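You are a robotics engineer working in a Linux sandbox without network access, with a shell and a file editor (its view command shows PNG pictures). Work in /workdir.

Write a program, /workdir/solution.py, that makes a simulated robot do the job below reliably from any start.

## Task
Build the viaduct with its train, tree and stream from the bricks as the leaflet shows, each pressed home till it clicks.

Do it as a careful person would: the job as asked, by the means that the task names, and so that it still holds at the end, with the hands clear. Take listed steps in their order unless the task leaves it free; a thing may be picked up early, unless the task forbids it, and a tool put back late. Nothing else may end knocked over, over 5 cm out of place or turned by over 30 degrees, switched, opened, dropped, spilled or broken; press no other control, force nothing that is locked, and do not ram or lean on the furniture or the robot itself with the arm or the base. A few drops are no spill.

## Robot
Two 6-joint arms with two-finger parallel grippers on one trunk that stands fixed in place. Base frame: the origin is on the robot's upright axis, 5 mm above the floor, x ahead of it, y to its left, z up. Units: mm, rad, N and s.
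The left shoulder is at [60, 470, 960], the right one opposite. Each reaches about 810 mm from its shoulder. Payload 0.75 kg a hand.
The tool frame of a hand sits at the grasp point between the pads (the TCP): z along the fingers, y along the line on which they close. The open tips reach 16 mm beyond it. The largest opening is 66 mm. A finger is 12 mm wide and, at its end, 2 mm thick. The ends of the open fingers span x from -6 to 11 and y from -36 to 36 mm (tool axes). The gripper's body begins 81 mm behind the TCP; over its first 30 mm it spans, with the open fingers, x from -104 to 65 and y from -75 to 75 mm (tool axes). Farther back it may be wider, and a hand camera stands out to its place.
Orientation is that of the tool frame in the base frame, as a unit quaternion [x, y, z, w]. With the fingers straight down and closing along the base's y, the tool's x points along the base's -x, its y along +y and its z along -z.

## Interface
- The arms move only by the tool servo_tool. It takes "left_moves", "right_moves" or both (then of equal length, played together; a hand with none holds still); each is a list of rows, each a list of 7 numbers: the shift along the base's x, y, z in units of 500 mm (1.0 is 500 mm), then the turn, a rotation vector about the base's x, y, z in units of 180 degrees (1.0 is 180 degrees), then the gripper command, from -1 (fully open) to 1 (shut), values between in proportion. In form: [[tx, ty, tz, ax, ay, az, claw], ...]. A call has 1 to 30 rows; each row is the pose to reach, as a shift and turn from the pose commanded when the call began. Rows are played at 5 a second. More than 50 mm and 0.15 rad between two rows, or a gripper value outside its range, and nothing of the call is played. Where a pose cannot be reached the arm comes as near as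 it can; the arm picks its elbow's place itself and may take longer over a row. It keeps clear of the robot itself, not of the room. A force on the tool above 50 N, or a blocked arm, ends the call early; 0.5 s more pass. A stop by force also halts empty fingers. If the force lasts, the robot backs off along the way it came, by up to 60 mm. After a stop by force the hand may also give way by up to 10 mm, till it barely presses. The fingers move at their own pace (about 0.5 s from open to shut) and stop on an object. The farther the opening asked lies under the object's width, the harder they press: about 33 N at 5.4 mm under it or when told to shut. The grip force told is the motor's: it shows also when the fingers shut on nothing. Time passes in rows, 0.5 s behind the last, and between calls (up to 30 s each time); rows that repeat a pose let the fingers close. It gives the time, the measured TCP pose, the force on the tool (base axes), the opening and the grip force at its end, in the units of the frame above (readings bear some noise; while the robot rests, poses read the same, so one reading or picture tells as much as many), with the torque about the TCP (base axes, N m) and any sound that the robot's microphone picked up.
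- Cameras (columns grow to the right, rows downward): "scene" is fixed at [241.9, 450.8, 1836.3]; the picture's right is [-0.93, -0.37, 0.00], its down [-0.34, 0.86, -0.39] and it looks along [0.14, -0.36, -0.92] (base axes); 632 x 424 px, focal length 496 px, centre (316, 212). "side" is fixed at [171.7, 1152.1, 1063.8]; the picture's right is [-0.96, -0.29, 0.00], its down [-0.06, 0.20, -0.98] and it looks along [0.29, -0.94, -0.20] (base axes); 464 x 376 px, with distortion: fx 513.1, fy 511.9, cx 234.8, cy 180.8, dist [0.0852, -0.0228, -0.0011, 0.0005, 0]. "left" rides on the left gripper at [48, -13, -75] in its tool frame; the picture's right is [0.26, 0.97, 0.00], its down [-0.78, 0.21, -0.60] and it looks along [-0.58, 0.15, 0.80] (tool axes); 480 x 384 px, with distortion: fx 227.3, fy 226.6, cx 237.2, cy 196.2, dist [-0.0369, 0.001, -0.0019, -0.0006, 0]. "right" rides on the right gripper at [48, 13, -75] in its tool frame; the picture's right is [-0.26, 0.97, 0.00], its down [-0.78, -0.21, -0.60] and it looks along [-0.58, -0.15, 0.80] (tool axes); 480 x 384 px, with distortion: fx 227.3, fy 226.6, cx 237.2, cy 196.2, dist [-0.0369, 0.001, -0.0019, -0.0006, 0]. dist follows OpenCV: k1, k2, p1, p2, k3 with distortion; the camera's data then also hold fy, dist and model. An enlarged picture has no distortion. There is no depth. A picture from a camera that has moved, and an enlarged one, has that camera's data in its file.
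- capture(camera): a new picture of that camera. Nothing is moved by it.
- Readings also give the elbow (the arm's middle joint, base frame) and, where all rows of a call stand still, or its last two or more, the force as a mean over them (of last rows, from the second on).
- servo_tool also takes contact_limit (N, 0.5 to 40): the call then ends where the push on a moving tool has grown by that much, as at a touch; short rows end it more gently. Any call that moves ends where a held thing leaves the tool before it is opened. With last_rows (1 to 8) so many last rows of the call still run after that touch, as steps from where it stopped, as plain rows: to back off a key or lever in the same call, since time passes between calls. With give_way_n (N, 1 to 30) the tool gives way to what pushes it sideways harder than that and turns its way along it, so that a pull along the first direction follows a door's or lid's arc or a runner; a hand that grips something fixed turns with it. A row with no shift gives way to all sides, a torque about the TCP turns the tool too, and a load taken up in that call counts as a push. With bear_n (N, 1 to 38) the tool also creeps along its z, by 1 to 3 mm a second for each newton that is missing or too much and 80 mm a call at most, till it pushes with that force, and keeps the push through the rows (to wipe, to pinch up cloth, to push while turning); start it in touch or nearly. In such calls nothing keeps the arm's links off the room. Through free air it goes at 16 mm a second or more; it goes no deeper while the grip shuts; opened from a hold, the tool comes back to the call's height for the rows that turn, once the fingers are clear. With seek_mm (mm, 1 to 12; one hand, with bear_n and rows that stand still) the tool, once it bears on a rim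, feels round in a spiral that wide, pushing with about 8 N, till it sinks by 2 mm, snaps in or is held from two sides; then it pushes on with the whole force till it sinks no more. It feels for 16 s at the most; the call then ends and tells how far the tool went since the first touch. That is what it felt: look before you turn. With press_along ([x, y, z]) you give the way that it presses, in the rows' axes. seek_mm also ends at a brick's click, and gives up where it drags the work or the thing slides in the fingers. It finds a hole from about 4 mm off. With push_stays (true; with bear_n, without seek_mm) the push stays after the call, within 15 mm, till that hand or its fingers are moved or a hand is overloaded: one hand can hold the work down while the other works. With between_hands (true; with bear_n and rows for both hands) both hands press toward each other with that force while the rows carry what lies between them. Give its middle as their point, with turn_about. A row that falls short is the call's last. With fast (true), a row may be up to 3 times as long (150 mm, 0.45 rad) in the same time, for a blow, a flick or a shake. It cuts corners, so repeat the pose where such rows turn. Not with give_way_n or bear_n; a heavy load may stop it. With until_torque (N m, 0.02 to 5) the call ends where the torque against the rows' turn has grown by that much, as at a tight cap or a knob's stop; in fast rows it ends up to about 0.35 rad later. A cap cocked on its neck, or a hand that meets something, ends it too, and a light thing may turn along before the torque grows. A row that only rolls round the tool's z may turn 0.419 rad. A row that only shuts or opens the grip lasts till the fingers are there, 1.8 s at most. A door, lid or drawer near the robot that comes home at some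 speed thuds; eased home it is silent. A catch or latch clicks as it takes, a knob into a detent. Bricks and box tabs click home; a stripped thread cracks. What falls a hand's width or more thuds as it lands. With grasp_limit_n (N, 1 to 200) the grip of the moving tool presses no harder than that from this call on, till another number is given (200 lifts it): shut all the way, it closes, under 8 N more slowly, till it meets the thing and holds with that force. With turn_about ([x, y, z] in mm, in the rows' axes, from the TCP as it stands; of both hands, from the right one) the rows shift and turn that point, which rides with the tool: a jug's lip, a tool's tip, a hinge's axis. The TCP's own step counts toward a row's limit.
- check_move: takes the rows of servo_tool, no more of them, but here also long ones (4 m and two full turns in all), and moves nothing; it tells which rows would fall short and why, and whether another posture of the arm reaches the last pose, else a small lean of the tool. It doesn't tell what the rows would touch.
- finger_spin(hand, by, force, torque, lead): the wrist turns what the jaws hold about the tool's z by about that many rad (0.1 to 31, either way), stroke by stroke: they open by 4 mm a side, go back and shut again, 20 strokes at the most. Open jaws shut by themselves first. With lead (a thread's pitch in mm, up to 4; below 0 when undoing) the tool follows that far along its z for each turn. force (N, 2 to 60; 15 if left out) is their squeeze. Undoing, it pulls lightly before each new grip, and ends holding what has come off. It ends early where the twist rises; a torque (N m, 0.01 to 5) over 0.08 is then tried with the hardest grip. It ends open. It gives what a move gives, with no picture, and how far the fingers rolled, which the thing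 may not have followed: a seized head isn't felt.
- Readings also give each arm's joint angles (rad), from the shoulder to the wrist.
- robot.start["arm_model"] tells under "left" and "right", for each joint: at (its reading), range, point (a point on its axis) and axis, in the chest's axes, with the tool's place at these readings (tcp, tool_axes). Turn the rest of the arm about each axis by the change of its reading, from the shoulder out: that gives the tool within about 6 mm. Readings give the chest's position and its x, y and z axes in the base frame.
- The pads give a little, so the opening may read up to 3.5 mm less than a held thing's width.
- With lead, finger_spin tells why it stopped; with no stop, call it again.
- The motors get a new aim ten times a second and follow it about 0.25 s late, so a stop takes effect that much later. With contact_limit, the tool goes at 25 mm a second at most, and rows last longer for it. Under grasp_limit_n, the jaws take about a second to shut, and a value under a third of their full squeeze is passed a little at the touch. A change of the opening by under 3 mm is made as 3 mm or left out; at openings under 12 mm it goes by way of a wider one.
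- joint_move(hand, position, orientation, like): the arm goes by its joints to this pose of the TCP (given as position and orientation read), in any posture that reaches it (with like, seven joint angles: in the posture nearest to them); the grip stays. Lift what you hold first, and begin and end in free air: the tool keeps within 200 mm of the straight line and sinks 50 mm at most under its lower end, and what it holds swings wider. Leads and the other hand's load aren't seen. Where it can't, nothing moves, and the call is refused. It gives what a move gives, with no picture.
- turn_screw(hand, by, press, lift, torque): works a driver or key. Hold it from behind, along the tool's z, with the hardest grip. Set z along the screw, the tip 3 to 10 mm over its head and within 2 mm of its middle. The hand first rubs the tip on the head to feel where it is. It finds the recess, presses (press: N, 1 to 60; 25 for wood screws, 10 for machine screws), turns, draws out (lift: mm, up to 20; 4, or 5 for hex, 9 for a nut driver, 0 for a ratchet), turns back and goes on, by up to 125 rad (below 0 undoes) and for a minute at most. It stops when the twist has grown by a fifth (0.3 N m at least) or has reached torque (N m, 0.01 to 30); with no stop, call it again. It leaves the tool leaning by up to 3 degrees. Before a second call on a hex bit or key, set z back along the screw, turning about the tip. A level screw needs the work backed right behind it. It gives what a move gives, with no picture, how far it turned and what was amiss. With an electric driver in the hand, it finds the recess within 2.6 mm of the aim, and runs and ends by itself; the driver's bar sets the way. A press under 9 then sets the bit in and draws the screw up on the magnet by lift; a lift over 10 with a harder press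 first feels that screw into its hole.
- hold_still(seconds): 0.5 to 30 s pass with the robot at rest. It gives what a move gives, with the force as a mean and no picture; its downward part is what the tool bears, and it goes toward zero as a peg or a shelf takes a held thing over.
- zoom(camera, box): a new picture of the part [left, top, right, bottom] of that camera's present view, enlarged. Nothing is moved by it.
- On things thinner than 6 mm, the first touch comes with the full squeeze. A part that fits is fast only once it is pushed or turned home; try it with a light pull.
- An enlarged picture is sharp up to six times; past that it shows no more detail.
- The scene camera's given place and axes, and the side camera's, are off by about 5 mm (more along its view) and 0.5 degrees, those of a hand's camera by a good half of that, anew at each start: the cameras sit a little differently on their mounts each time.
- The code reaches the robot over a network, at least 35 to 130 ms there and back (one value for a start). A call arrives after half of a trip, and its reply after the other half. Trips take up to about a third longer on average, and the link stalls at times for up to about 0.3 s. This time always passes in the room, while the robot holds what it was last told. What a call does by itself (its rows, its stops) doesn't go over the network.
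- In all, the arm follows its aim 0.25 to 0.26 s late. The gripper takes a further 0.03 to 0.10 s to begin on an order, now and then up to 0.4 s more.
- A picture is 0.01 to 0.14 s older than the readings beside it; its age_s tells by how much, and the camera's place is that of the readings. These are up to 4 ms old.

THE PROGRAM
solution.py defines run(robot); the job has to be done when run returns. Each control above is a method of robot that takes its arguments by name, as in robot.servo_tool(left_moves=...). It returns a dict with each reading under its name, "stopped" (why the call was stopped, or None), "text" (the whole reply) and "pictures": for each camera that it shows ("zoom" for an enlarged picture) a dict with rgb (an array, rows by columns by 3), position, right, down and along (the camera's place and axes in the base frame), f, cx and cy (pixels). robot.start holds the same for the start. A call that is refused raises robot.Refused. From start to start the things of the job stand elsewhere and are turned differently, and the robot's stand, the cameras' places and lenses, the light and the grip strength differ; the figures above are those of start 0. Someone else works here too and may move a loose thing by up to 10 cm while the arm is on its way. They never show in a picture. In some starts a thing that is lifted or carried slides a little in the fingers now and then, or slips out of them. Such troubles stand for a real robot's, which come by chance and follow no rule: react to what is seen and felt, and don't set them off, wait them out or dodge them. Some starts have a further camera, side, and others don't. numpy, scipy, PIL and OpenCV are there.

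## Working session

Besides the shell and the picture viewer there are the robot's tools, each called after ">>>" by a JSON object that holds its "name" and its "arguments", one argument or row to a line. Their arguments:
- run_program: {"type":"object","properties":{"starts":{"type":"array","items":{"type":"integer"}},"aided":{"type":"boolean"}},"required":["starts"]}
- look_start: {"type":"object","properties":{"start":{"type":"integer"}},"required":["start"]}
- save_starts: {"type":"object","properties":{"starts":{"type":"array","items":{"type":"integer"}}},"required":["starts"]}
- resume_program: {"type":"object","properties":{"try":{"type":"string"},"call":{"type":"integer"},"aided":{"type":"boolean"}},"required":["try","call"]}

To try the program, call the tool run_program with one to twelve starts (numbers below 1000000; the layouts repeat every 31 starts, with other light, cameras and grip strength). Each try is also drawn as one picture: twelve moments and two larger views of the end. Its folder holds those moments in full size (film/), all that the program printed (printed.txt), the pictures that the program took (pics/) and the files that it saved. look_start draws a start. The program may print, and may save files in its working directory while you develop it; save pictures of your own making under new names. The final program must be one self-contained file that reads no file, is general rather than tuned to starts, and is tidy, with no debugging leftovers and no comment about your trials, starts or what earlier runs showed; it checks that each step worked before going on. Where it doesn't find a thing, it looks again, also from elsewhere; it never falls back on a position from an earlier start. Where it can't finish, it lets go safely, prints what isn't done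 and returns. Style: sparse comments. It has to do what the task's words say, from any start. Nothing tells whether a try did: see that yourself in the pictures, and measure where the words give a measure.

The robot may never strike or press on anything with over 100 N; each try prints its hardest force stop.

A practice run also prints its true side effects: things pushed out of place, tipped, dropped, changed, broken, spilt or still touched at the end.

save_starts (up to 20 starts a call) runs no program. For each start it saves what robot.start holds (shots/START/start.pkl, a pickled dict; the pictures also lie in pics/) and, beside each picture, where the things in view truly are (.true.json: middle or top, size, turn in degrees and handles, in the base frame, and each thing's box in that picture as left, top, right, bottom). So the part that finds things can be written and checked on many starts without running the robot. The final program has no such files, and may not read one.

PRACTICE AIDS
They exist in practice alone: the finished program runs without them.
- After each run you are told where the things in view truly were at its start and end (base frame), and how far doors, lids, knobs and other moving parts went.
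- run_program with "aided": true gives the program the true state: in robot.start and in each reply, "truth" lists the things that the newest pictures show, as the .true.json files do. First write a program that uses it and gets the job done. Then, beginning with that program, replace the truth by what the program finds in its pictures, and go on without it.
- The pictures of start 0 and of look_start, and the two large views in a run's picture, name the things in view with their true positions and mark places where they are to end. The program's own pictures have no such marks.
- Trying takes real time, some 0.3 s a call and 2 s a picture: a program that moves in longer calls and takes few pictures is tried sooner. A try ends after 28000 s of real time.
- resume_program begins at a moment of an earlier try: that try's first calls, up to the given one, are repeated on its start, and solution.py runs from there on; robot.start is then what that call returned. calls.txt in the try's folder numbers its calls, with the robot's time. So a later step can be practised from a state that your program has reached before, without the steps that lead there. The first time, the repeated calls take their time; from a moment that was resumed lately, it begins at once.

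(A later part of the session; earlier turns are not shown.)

```bash
cd /workdir; cat runs/006_start3/printed.txt
```

```text
play [ 1.96 12.45  5.75  4.48  2.11  2.99]
[[  0.26  -0.78  -0.58  39.63]
 [  0.97   0.21   0.15  -8.81]
 [  0.    -0.6    0.8  -86.82]
 [  0.     0.     0.     1.  ]] 0.9722222222222222
5 look base plate 84 res 0.052 [10.89 -2.53  2.06  0.79 -2.1  -1.05] moved [-0.   -0.01 -0.    0.   -0.   -0.01]
6 look base plate 84 res 0.036 [ 0.07  0.25 -0.41 -0.02 -0.03 -0.  ] moved [ 0.03  0.09 -0.   -0.   -0.   -0.01]
8 look beige brick 4 res 0.027 [ 1.97 -0.8   0.41 -0.1  -0.01  0.14] moved [ 0.76 -0.29  0.    0.    0.    0.08]
   settle [ 0.66 -0.22  0.72] [ 1.5   1.88 -6.82 -4.94  7.38  0.91] [1.2 0.4 2.2]
10 look beige brick 4 res 0.023 [ 0.1   0.01 -0.35  0.    0.03  0.05] moved [ 0.06  0.04 -0.   -0.    0.    0.04]
   settle [-1.57 -0.1  -0.09] [  0.57  -1.41   2.99   2.78   1.73 -10.22] [ 1.2 -1.4  1.6]
   settle [-0.15  0.91 -0.85] [-2.73 -0.14  3.7   2.68 -4.88 -1.22] [-3.5  2.1  2. ]
   settle [-0.48  0.3  -0.94] [ 1.37  0.11  3.69 -4.61 -4.98  8.78] [-3.9  2.1  1.6]
   settle [-1.33 -0.96 -0.85] [ 1.41  0.04  3.34  4.41 -3.19 -1.22] [-4.9  1.2  1.1]
15 look beige brick 3 res 0.028 [ 0.35  0.28 -0.08  0.01  0.03  0.04] moved [ 0.26  0.2  -0.    0.    0.    0.03]
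time_s: 16.3
left_position: [482.1, 256.1, 770.3]
left_orientation: [0.753, 0.657, -0.005, 0.022]
left_contact_force: [-5.7, 2.8, 0.8]
left_torque: [-0.08, -0.13, 0.03]
left_gripper_width: 30.3
left_finger_force: 32.1
left_joint angles: [0.457, 0.668, 0.0, 1.583, 0.035, 0.853, -1.272]
left_elbow: [269.0, 367.0, 1159.0]
right_pos
  held 2 [ 0.05  0.52  0.36 -0.58  0.85  0.78] [-0.15  0.77 -0.69  0.12 -0.51  0.18] res 0.062 0.026 58
   settle [ 1.3  -0.16  2.43] [ -5.75  -9.76   7.76  10.41 -11.44 -19.74] [ 4.9 -3.9 -2. ]
21 look base plate 23 res 0.016 [-0.49  1.16 -0.01 -0.08  0.03  0.01] moved [-0.32  0.78  0.   -0.   -0.    0.  ]
  held 3 [-0.55  0.06  0.14 -0.06  2.06  0.17] [ 0.13  0.06  0.39 -0.04  0.45 -0.07] res 0.029 0.03 63
   settle [-1.52  1.66 -0.82] [  3.45  -2.48   8.45 -10.68  -3.73   5.4 ] [-2.7  3.2  1.6]
   settle [-0.77 -1.43 -0.28] [ 2.1   0.38  0.27  3.52 -3.14  1.4 ] [-5.5  3.7  1.6]
   settle [ 1.22 -0.02 -0.56] [-2.07  2.03 -1.7   0.15 -3.02 -1.6 ] [-2.2  1.4  0.8]
25 look base plate 16 res 0.023 [-0.21 -0.25 -0.07 -0.    0.03  0.05] moved [-0.1  -0.17 -0.   -0.    0.    0.04]
  held 3 [-0.93  0.13 -0.39  0.35  2.07 -0.02] [-0.04  0.03 -0.06  0.1   0.07 -0.1 ] res 0.028 0.032 63
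   settle [-0.11  1.51 -0.03] [-2.97  0.79 -1.52  1.41  7.13 -4.5 ] [ 4.2 -3.7 -2.1]
   settle [-0.65 -1.21  0.26] [ 2.95 -0.94  0.46 -0.29 -1.97  2.5 ] [ 4.3 -5.1 -3. ]
   settle [-0.54 -0.67  0.16] [ 0.49 -1.3   1.57  3.57 -2.43 -2.5 ] [-2.6  2.1  1.3]
   settle [0.19 0.13 0.06] [-0.08 -1.03  1.55 -1.62 -2.53  4.5 ] [-0.9  0.2  1. ]
press 0 [-1.3  0.8  0.4] None ['stopped', 'text', 'time_s', 'truth', 'pictures'] [  4.63   8.62  -7.3  -24.51 -14.51  26.07]
32 look base plate 16 res 0.021 [-0.3   0.05  0.02 -0.02  0.   -0.  ] moved [-0.22  0.05  0.   -0.    0.   -0.  ]
  held 3 [-0.94  0.   -0.4   0.03  2.04  0.17] [0.   0.01 0.03 0.04 0.03 0.03] res 0.041 0.029 63
   REL [-0.11 -0.13  5.07 -0.07  0.09  0.25] [-0.12 -0.13  5.06 -0.08  0.09  0.25]
press 3 [-0.9  0.7  1.9] None ['stopped', 'text', 'time_s', 'truth', 'pictures'] [  5.66  12.19  -4.27 -25.84 -14.36  26.07]
34 look base plate 17 res 0.029 [ 0.03 -0.05 -0.04  0.02  0.01 -0.02] moved [ 0.02 -0.05 -0.    0.    0.   -0.02]
  held 3 [-0.96  0.01 -0.46  0.1   2.01  0.11] [-0.   -0.   -0.02  0.03 -0.    0.  ] res 0.043 0.026 63
   REL [ 0.4  -0.01  4.06  0.11  0.05  0.38] [ 0.4  -0.01  4.08  0.12  0.06  0.38]
press 6 [-3.5  2.2 10.1] None ['stopped', 'text', 'time_s', 'truth', 'pictures'] [  5.51  17.28  -0.81 -27.91 -18.4   26.07]
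36 look base plate 14 res 0.031 [-0.13 -0.38 -0.06 -0.06 -0.    0.15] moved [-0.1  -0.31 -0.   -0.    0.    0.14]
  held 3 [-0.87  0.07 -0.28  0.15  1.98  0.09] [-0.01 -0.02  0.   -0.08  0.03  0.02] res 0.024 0.031 63
   REL [ 0.55  0.55  3.87  0.25 -0.04  0.32] [ 0.55  0.56  3.9   0.22 -0.03  0.32]
press 9 [-3.7  3.3 12.7] None ['stopped', 'text', 'time_s', 'truth', 'pictures'] [  5.48  21.77   5.   -31.93 -23.68  33.07]
38 look base plate 14 res 0.029 [ 0.3  -0.21  0.05 -0.02 -0.02  0.08] moved [ 0.25 -0.18  0.   -0.   -0.    0.08]
  held 3 [-0.62  0.   -0.01 -0.09  1.69 -0.02] [-0.01 -0.01  0.1  -0.09  0.16 -0.06] res 0.018 0.032 63
   REL [ 0.53  1.02  3.98  0.42  0.08 -0.07] [ 0.53  1.02  3.95  0.42  0.07 -0.07]
press 13 [ 1.  -0.8 16.2] None ['stopped', 'text', 'time_s', 'truth', 'pictures'] [  2.19  28.88   9.62 -25.72 -25.29  24.08]
40 look base plate 15 res 0.024 [ 0.21 -0.19 -0.03 -0.03  0.   -0.02] moved [ 0.18 -0.16 -0.   -0.    0.   -0.02]
  held 3 [-0.97 -0.07 -0.27 -0.39  2.18  0.11] [-0.1  -0.13  0.04 -0.53  0.29  0.05] res 0.04 0.035 63
   REL [ 0.56  1.19  3.88 -0.24  0.09  0.1 ] [ 0.56  1.19  3.9  -0.25  0.1   0.1 ]
press 17 [-1.2  1.1 19.9] None ['stopped', 'text', 'time_s', 'truth', 'pictures'] [  3.    36.6   13.27 -26.13 -23.43  21.08]
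42 look base plate 15 res 0.027 [-0.02  0.37 -0.09 -0.   -0.01  0.04] moved [-0.03  0.33 -0.   -0.   -0.    0.04]
  held 3 [-1.06  0.03 -0.45  0.06  2.27  0.2 ] [-0.03 -0.   -0.02  0.02  0.06  0.03] res 0.043 0.033 63
   REL [ 0.56  1.23  3.76 -0.26  0.2   0.32] [ 0.56  1.24  3.81 -0.26  0.2   0.32]
press 21 [-0.6  0.2 24.3] None ['stopped', 'text', 'time_s', 'truth', 'pictures'] [  3.94  44.11  17.38 -29.85 -23.18  26.08]
44 look base plate 15 res 0.034 [ 0.15 -0.16  0.06 -0.01 -0.03  0.03] moved [ 0.13 -0.14  0.   -0.   -0.    0.04]
  held 3 [-1.29 -0.11 -0.41 -0.23  2.7   0.21] [-0.01 -0.01  0.22 -0.02  0.07 -0.04] res 0.053 0.038 63
   REL [ 0.55  1.21  3.83 -0.18  0.38  0.16] [ 0.54  1.21  3.79 -0.18  0.36  0.16]
press 25 [ 0.2 -0.3 24.2] None ['stopped', 'text', 'time_s', 'truth', 'pictures'] [  2.27  49.01  20.12 -25.77 -18.98  23.08]
46 look base plate 14 res 0.022 [-0.12 -0.18 -0.21 -0.01  0.01 -0.03] moved [-0.11 -0.17 -0.   -0.    0.   -0.03]
  held 3 [-1.29 -0.08  0.52 -0.35  2.77  0.3 ] [-0.1  -0.07  1.17 -0.35  0.48  0.05] res 0.064 0.04 63
   REL [ 0.48  1.16  3.53 -0.65  0.72  0.16] [ 0.48  1.16  3.64 -0.66  0.73  0.16]
press 30 [ 0.6 -2.  29.8] None ['stopped', 'text', 'time_s', 'truth', 'pictures'] [  2.17  56.    26.14 -25.82 -18.29  23.09]
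48 look base plate 14 res 0.030 [ 0.07 -0.07 -0.19  0.    0.   -0.06] moved [ 0.06 -0.07 -0.   -0.    0.   -0.06]
  held 3 [-1.29  0.01  0.2   0.29  2.21  0.5 ] [-0.06  0.05  0.9   0.36 -0.25  0.03] res 0.07 0.034 62
   REL [ 0.52  1.22  3.52 -0.24  0.42  0.24] [ 0.52  1.22  3.62 -0.24  0.43  0.24]
[ 0.5 -0.7  1.7]
53 look base plate 26 res 0.034 [-0.02  0.79  0.32  0.04  0.01  0.02] moved [-0.03  0.71  0.    0.    0.    0.02]
  held 3 [  4.42  -1.71   4.1    0.37  -0.3  -10.56] [  4.22  -1.92   4.21  -1.14   0.   -10.45] res 0.178 0.092 93
57 look deck plate 8 res 0.018 [ 0.72 -1.46 -0.18  0.01 -0.1   0.15] moved [ 0.26 -0.64 -0.    0.   -0.    0.14]
   settle [-1.79 -0.92  0.46] [ 1.4  -4.93  7.08  5.96 -3.8  -0.62] [ 1.3 -0.6  2.3]
59 look deck plate 6 res 0.026 [ 0.07 -0.37  0.08  0.05 -0.04 -0.07] moved [ 0.01 -0.25  0.    0.   -0.   -0.08]
   settle [-0.65  1.27  0.28] [-3.55 -0.94  0.2   2.25  4.83 -8.91] [-4.   1.7  2.6]
   settle [ 0.67 -0.17  0.19] [-2.03 -0.25 -0.77  5.1  -1.76 -5.91] [-1.8  0.8  2. ]
   settle [ 0.14 -1.   -0.47] [ 1.42  0.68  0.84  2.24 -4.97  3.09] [ 1.8 -0.5  2. ]
   settle [-0.08 -0.23  0.09] [ 1.12 -0.82  1.   -1.85 -1.74  6.09] [ 0.4 -0.8 -3.8]
64 look deck plate 6 res 0.018 [-0.05  0.36  0.14  0.04 -0.04  0.12] moved [-0.06  0.26  0.    0.   -0.    0.1 ]
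time_s: 51.7
left_position: [433.3, 343.2, 763.3]
left_orientation: [0.78, 0.626, 0.003, 0.021]
left_contact_force: [0.1, -0.5, 0.0]
left_torque: [0.0, -0.16, -0.02]
left_gripper_width: 30.7
left_finger_force: 32.1
left_joint angles: [0.318, 0.499, 0.0, 1.953, 0.03, 0.649, -1.494]
left_elbow: [246.1, 408.9, 1194.9]
right_positio
  held 5 [-0.19 -0.55  0.32 -0.74 -0.2   0.08] [ 0.8  -0.03 -0.41  1.4  -3.36  0.2 ] res 0.082 0.11 69
   settle [ 0.68  0.64 -3.05] [ -2.14  -2.78  16.7   -0.99 -28.64  -0.74] [-4.2  3.8  0.6]
70 look base plate 13 res 0.022 [-0.02  0.07 -0.27 -0.11  0.07 -0.12] moved [ 0.04  0.13 -0.   -0.    0.   -0.11]
  held 7 [-0.92 -0.27  0.75 -1.24  3.17 -0.  ] [-0.56 -0.34  0.03 -1.77  2.34 -0.17] res 0.061 0.116 84
   settle [-0.8  -0.99  2.14] [ 1.39 -1.3  -6.85  3.64 13.06  5.85] [1.1 0.1 5.3]
   settle [ 0.12 -1.25  1.81] [-0.44 -3.19 -2.07  5.7   1.88 -6.15] [ 0.1 -0.5  8.9]
   settle [ 1.03 -1.33  1.62] [ 1.64 -3.85  0.11 -3.28 -4.78 -3.15] [-0.3 -0.7 10. ]
74 look base plate 14 res 0.028 [ 1.11  1.92  0.02 -0.02 -0.06  0.14] moved [ 0.83  1.46  0.   -0.   -0.    0.13]
  held 7 [-0.3   0.05  0.79  0.36  0.34  0.23] [-0.11  0.05  0.4   0.15 -0.33  0.15] res 0.061 0.136 84
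   settle [ 0.45 -1.04  2.75] [-1.25 -6.22 -0.36  5.34  0.66  3.53] [-5.   5.3 14.1]
   settle [ 0.81 -1.1   2.84] [ 1.47 -4.27 -4.21 -2.76  5.1   2.53] [-4.2  4.7 18. ]
   settle [ 1.34 -1.63  2.85] [ 1.17 -4.   -4.82 -1.86  2.6  -4.47] [-1.1  0.3 21.9]
   settle [ 1.36 -1.64  2.62] [-1.63 -5.2  -1.83  5.21 -2.33 -3.47] [ 1.  -0.8 26. ]
press 0 [ 0.4 -1.8 26. ] None ['stopped', 'text', 'time_s', 'truth', 'pictures'] [  3.51  35.65  25.66 -21.63 -31.07  30.37]
81 look base plate 13 res 0.029 [ 1.76  2.15 -0.23 -0.03 -0.01  0.02] moved [ 1.42  1.72 -0.   -0.    0.    0.02]
  held 7 [-0.22  0.    0.6   0.22  0.61  0.02] [-0.   -0.03  0.17 -0.14 -0.03 -0.08] res 0.076 0.121 85
   REL [ 0.19 -0.73  7.9   0.06 -0.71  0.09] [ 0.18 -0.75  7.96  0.07 -0.72  0.09]
press 3 [-0.8  0.9 27.9] None ['stopped', 'text', 'time_s', 'truth', 'pictures'] [  3.61  43.42  24.95 -21.58 -25.87  26.37]
83 look base plate 12 res 0.030 [-0.14 -0.08 -0.07 -0.04 -0.01  0.05] moved [-0.11 -0.06 -0.   -0.    0.    0.04]
  held 7 [-0.21  0.02  0.46  0.14  0.72  0.05] [-0.02  0.01  0.1  -0.06  0.09  0.  ] res 0.053 0.125 85
   REL [ 0.24 -0.72  7.98  0.16 -0.74  0.27] [ 0.24 -0.73  8.01  0.17 -0.75  0.27]
press 6 [-2.   1.3 28.7] None ['stopped', 'text', 'time_s', 'truth', 'pictures'] [  4.75  49.61  26.55 -23.86 -23.6   28.37]
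85 look base plate 12 res 0.028 [-0.15 -0.01 -0.07 -0.02 -0.01 -0.02] moved [-0.13  0.   -0.   -0.   -0.   -0.02]
  held 7 [-0.22  0.02  0.58  0.2   0.74  0.09] [-0.02  0.    0.2  -0.09  0.15 -0.03] res 0.036 0.13 85
   REL [ 0.21 -0.72  7.98  0.05 -0.69  0.29] [ 0.21 -0.72  8.01  0.06 -0.69  0.29]
press 9 [-0.9 -0.4 32.8] None ['stopped', 'text', 'time_s', 'truth', 'pictures'] [  4.75  54.81  29.52 -23.85 -22.1   28.38]
87 look base plate 12 res 0.052 [ 0.04  0.08 -0.24 -0.   -0.02 -0.01] moved [ 0.03  0.08 -0.    0.    0.   -0.01]
  held 7 [-0.22  0.01  0.56  0.24  0.66  0.11] [0.01 0.02 0.13 0.06 0.03 0.05] res 0.058 0.139 85
   REL [ 0.28 -0.7   7.86  0.14 -0.67  0.35] [ 0.28 -0.7   8.    0.13 -0.67  0.35]
press 13 [ 2.4 -2.  33.4] None ['stopped', 'text', 'time_s', 'truth', 'pictures'] [  4.96  62.44  32.66 -24.76 -19.97  28.38]
89 look base plate 12 res 0.040 [ 0.05 -0.09 -0.13 -0.02  0.   -0.02] moved [ 0.05 -0.07 -0.   -0.    0.   -0.02]
  held 7 [-0.26 -0.02  0.87  0.13  0.72  0.02] [ 0.01 -0.02  0.41 -0.11 -0.07 -0.07] res 0.06 0.118 85
   REL [ 0.26 -0.71  7.97  0.05 -0.8   0.35] [ 0.26 -0.71  8.05  0.06 -0.81  0.35]
press 17 [ 0.7 -0.9 32.8] None ['stopped', 'text', 'time_s', 'truth', 'pictures'] [  4.63  69.91  31.28 -23.86  -9.48  26.38]
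91 look base plate 11 res 0.026 [ 0.13 -0.08 -0.1  -0.01  0.01  0.03] moved [ 0.12 -0.07 -0.   -0.    0.    0.03]
  held 7 [0.04 0.02 1.63 0.09 0.71 0.04] [ 0.15  0.02  1.39 -0.05  0.45  0.01] res 0.05 0.115 83
   REL [ 0.24 -0.69  7.95  0.21 -0.5   0.38] [ 0.23 -0.69  7.99  0.21 -0.51  0.38]
press 21 [ 4.1 -4.6 34.4] None ['stopped', 'text', 'time_s', 'truth', 'pictures'] [  4.93  76.41  34.72 -23.74  -7.77  26.38]
93 look base plate 11 res 0.020 [-0.06 -0.02  0.02 -0.01 -0.01  0.02] moved [-0.05 -0.02  0.   -0.   -0.    0.01]
  held 7 [-0.05 -0.02  1.17  0.18  0.29  0.07] [ 0.14 -0.    0.83  0.11 -0.3  -0.02] res 0.06 0.13 83
   REL [ 0.19 -0.71  7.99  0.31 -0.78  0.35] [ 0.19 -0.71  7.98  0.31 -0.77  0.35]
press 25 [ 2.5 -2.8 37. ] None ['stopped', 'text', 'time_s', 'truth', 'pictures'] [  5.65  80.39  39.13 -23.49  -7.59  28.38]
95 look base plate 9 res 0.028 [-0.31 -0.48  0.02 -0.02 -0.03  0.05] moved [-0.28 -0.43  0.   -0.   -0.    0.05]
  held 7 [ 0.15 -0.05  2.01  0.35  0.43  0.16] [ 0.35 -0.05  1.64  0.12 -0.03  0.08] res 0.078 0.127 84
   REL [ 0.17 -0.47  7.97  0.3  -0.64  0.3 ] [ 0.18 -0.47  7.96  0.3  -0.62  0.3 ]
press 30 [ 4.4 -3.6 40.2] None ['stopped', 'text', 'time_s', 'truth', 'pictures'] [  6.36  90.23  44.34 -23.9   -7.51  30.39]
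97 look base plate 9 res 0.029 [-0.16  0.18 -0.03 -0.02 -0.01 -0.08] moved [-0.14  0.16 -0.   -0.   -0.   -0.08]
  held 7 [-0.21  0.01  0.43  0.2   0.42  0.05] [-0.    0.02  0.04  0.03 -0.03 -0.02] res 0.074 0.131 84
   REL [ 0.12 -0.46  8.02  0.32 -0.68  0.31] [ 0.12 -0.47  8.04  0.33 -0.68  0.31]
[ 1.4 -1.6 24.1]
102 look base plate 16 res 0.021 [-0.55 -3.08  0.69 -0.02  0.03  0.37] moved [-0.46 -2.73  0.   -0.    0.    0.38]
  held 2 [ 2.52 -0.71  3.87  0.49 -6.75  9.31] [ 2.47 -0.76  4.15 -1.14 -7.04  9.36] res 0.039 0.158 81
```

```bash
cd /workdir && ls -la . src dev runs && cat src/a_base.py
```

```text
.:
total 68
drwxr-xr-x  8 agent agent  4096 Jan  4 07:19 .
drwxr-xr-x 22 root  root   4096 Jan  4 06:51 ..
drwxr-xr-x  2 agent agent  4096 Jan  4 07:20 dev
drwxr-xr-x  2 agent agent  4096 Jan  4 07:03 pics
drwxr-xr-x  9 agent agent  4096 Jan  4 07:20 runs
drwxr-xr-x 33 agent agent  4096 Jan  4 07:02 shots
-rw-r--r--  1 agent agent 29708 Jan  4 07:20 solution.py
drwxr-xr-x  2 agent agent  4096 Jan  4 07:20 src
drwxr-xr-x  3 agent agent  4096 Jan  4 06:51 start0

dev:
total 32
drwxr-xr-x 2 agent agent 4096 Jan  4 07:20 .
drwxr-xr-x 8 agent agent 4096 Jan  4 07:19 ..
-rw-r--r-- 1 agent agent 4460 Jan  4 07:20 e3.py
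-rw-r--r-- 1 agent agent 2613 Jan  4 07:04 explib.py
-rw-r--r-- 1 agent agent 1014 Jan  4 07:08 kin0.py
-rw-r--r-- 1 agent agent 1069 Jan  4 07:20 spy.py
-rw-r--r-- 1 agent agent 2911 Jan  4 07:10 vis0.py

runs:
total 36
drwxr-xr-x 9 agent agent 4096 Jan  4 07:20 .
drwxr-xr-x 8 agent agent 4096 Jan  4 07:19 ..
drwxr-xr-x 4 agent agent 4096 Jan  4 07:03 003_start3
drwxr-xr-x 4 agent agent 4096 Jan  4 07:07 004_start3
drwxr-xr-x 4 agent agent 4096 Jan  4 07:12 005_start0
drwxr-xr-x 4 agent agent 4096 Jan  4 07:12 005_start1
drwxr-xr-x 4 agent agent 4096 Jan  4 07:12 005_start2
drwxr-xr-x 4 agent agent 4096 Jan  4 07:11 005_start3
drwxr-xr-x 4 agent agent 4096 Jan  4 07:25 006_start3

src:
total 40
drwxr-xr-x 2 agent agent 4096 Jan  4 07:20 .
drwxr-xr-x 8 agent agent 4096 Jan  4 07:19 ..
-rw-r--r-- 1 agent agent 6528 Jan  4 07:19 a_base.py
-rw-r--r-- 1 agent agent 9014 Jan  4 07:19 b_vision.py
-rw-r--r-- 1 agent agent 8637 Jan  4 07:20 c_arm.py
"""Builds the brick viaduct of the leaflet with two arms, guided by the studs that the cameras see.

Lengths are in mm. A piece's frame lies at the middle of its underside, x along its length.
A hand's tip frame has the tool's axes and lies between the ends of the fingers.
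"""
from collections import namedtuple

import cv2
import numpy as np
from scipy.optimize import linear_sum_assignment
from scipy.sparse.csgraph import connected_components
from scipy.spatial import cKDTree
from scipy.spatial.transform import Rotation

PITCH, BRICK, PLATE, STUD = 16.0, 19.2, 6.4, 4.2
STUD_RADII = (4.7, 3.1)

Kind = namedtuple("Kind", "columns rows height colour shape")
KINDS = {
    "base plate": Kind(14, 6, PLATE, (60, 150, 60), "box"),
    "beige brick": Kind(2, 2, BRICK, (235, 220, 175), "box"),
    "grey brick": Kind(2, 2, BRICK, (165, 165, 165), "box"),
    "arch": Kind(6, 2, BRICK, (235, 220, 175), "arch"),
    "deck plate": Kind(4, 2, PLATE, (95, 95, 95), "box"),
    "yellow brick": Kind(3, 2, BRICK, (245, 190, 45), "box"),
    "black brick": Kind(4, 2, BRICK, (55, 50, 45), "box"),
    "red brick": Kind(2, 2, BRICK, (215, 40, 35), "box"),
    "red slope": Kind(2, 2, BRICK, (215, 40, 35), "slope"),
    "white plate": Kind(3, 2, PLATE, (240, 240, 240), "box"),
    "blue plate": Kind(3, 2, PLATE, (65, 105, 190), "box"),
    "brown round brick": Kind(2, 2, BRICK, (130, 80, 50), "round"),
    "lime round brick": Kind(2, 2, BRICK, (195, 225, 90), "round"),
}

# The leaflet's steps. Each piece: its middle in studs from the base plate's front left corner,
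# the height of its underside above the plate, and its quarter turns.
DECK = 3 * BRICK + PLATE
LEAFLET = [
    [("beige brick", column, 4, 0, 0) for column in (1, 7, 13)],
    [("grey brick", column, 4, BRICK, 0) for column in (1, 7, 13)],
    [("arch", column, 4, 2 * BRICK, 0) for column in (4, 10)],
    [("deck plate", column, 4, 3 * BRICK, 0) for column in (3, 7, 11)],
    [("yellow brick", 3.5, 4, DECK, 0), ("black brick", 8, 4, DECK, 0)],
    [("red brick", 7, 4, DECK + BRICK, 0), ("red slope", 9, 4, DECK + BRICK, 0)],
    [("white plate", 6.5, 4, DECK + 2 * BRICK, 0)],
    [("blue plate", 4, 1.5, 0, 1), ("brown round brick", 10, 1, 0, 0)],
    [("lime round brick", 10, 1, BRICK, 0)],
]

OPEN = 66.0
TIP_IN_TOOL = (3.0, 0.0, 16.0)
JOINTS = [0, 1, 3, 4, 5, 6]
DEG = np.pi / 180


class Trouble(Exception):
    """A step did not work out."""


# ---------------------------------------------------------------- geometry

def rot(vector):
    return cv2.Rodrigues(np.asarray(vector, float))[0]


def rotvec(R):
    return Rotation.from_matrix(R).as_rotvec()


def pose(R, p=(0, 0, 0)):
    T = np.eye(4)
    T[:3, :3], T[:3, 3] = R, p
    return T


def shift(x=0.0, y=0.0, z=0.0):
    return pose(np.eye(3), (x, y, z))


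def flat(x, y, z, yaw):
    return pose(rot((0, 0, yaw)), (x, y, z))


def twist(six):
    return pose(rot(six[3:]), six[:3])


def untwist(T):
    return np.r_[T[:3, 3], rotvec(T[:3, :3])]


def inv(T):
    return pose(T[:3, :3].T, -T[:3, :3].T @ T[:3, 3])


def carry(T, points):
    return points @ T[:3, :3].T + T[:3, 3]


def yaw_of(T):
    return np.arctan2(T[1, 0], T[0, 0])


def norm(vectors):
    return np.linalg.norm(vectors, axis=-1)


def grid(*axes):
    return np.stack(np.meshgrid(*axes, indexing="ij"), -1).reshape(-1, len(axes)).astype(float)


def along(a, b, spacing=2.0, margin=1.5):
    """Points on the segment a-b, and its direction at each."""
    a, b = np.array(a, float), np.array(b, float)
    length = norm(b - a)
    steps = np.linspace(margin, length - margin, max(2, int(length / spacing)))
    direction = np.tile((b - a) / length, (len(steps), 1))
    return a + steps[:, None] * direction, direction


class Piece:
    def __init__(self, name, T):
        self.name, self.T, self.kind = name, T, KINDS[name]
        columns, rows, self.height = self.kind[:3]
        self.half = np.array([columns, rows]) * PITCH / 2 - 0.1
        self.top = self.height + STUD
        self.studs = grid((np.arange(columns) - (columns - 1) / 2) * PITCH,
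                          (np.arange(rows) - (rows - 1) / 2) * PITCH, [self.top])
        self.turns = (0, 1, 2, 3) if columns == rows else (0, 2)
        if self.kind.shape == "slope":
            self.studs, self.turns = self.studs[:2], (0,)

    def edges(self, eye):
        """Points and directions of the body's edges that face an eye (in the piece's frame)."""
        (a, b), h = self.half, self.height
        if self.kind.shape == "round":
            angle = np.arange(0, 360, 6) * DEG
            angle = angle[np.abs(np.sin(2 * angle)) < 0.7]
            out = np.c_[np.cos(angle), np.sin(angle), 0 * angle]
            ahead, facing = out[:, [1, 0, 2]] * (-1, 1, 0), out @ eye > a + 2
            return np.r_[out * a + (0, 0, h), out[facing] * a], np.r_[ahead, ahead[facing]]
        outline = [(-a, 0), (a, 0), (a, h), (-a, h)]
        if self.kind.shape == "slope":
            outline[2:3] = [(a, h / 4), (0, h)]
        corners = np.array(outline)
        ahead = np.roll(corners, -1, 0) - corners
        facing = ((eye[[0, 2]] - corners) * ahead[:, ::-1] * (1, -1)).sum(1) > 0
        lines = []
        for i, ((x, z), (dx, dz)) in enumerate(zip(corners, ahead)):
            if facing[i] or facing[i - 1]:
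                lines.append(along((x, -b, z), (x, b, z)))
            for y in (-b, b):
                side_seen = eye[1] * np.sign(y) > b + 8 and (i or self.kind.shape != "arch")
                if facing[i] or side_seen:
                    lines.append(along((x, y, z), (x + dx, y, z + dz)))
        return tuple(np.vstack(part) for part in zip(*lines))

    def hides(self, eye, points, margin=1.0):
        """Which of the points the piece hides from the eye."""
        to_own = inv(self.T)
        return blocked(carry(to_own, eye), carry(to_own, points),
                       np.r_[-self.half - margin, 0.5], np.r_[self.half + margin, self.height + 1])

    def distance(self, points):
        local = carry(inv(self.T), points)
        outside = np.abs(local - (0, 0, self.top / 2)) - np.r_[self.half, self.top / 2]
        return norm(np.maximum(outside, 0)) + np.minimum(outside.max(-1), 0)


def blocked(eye, points, low, high):
    """Whether the lines from the eye to the points pass through a box."""
    ray = points - eye + 1e-9
    a, b = (low - eye) / ray, (high - eye) / ray
    enter, leave = np.minimum(a, b).max(-1), np.maximum(a, b).min(-1)
    return (enter < leave) & (enter < 1) & (leave > 0)
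```

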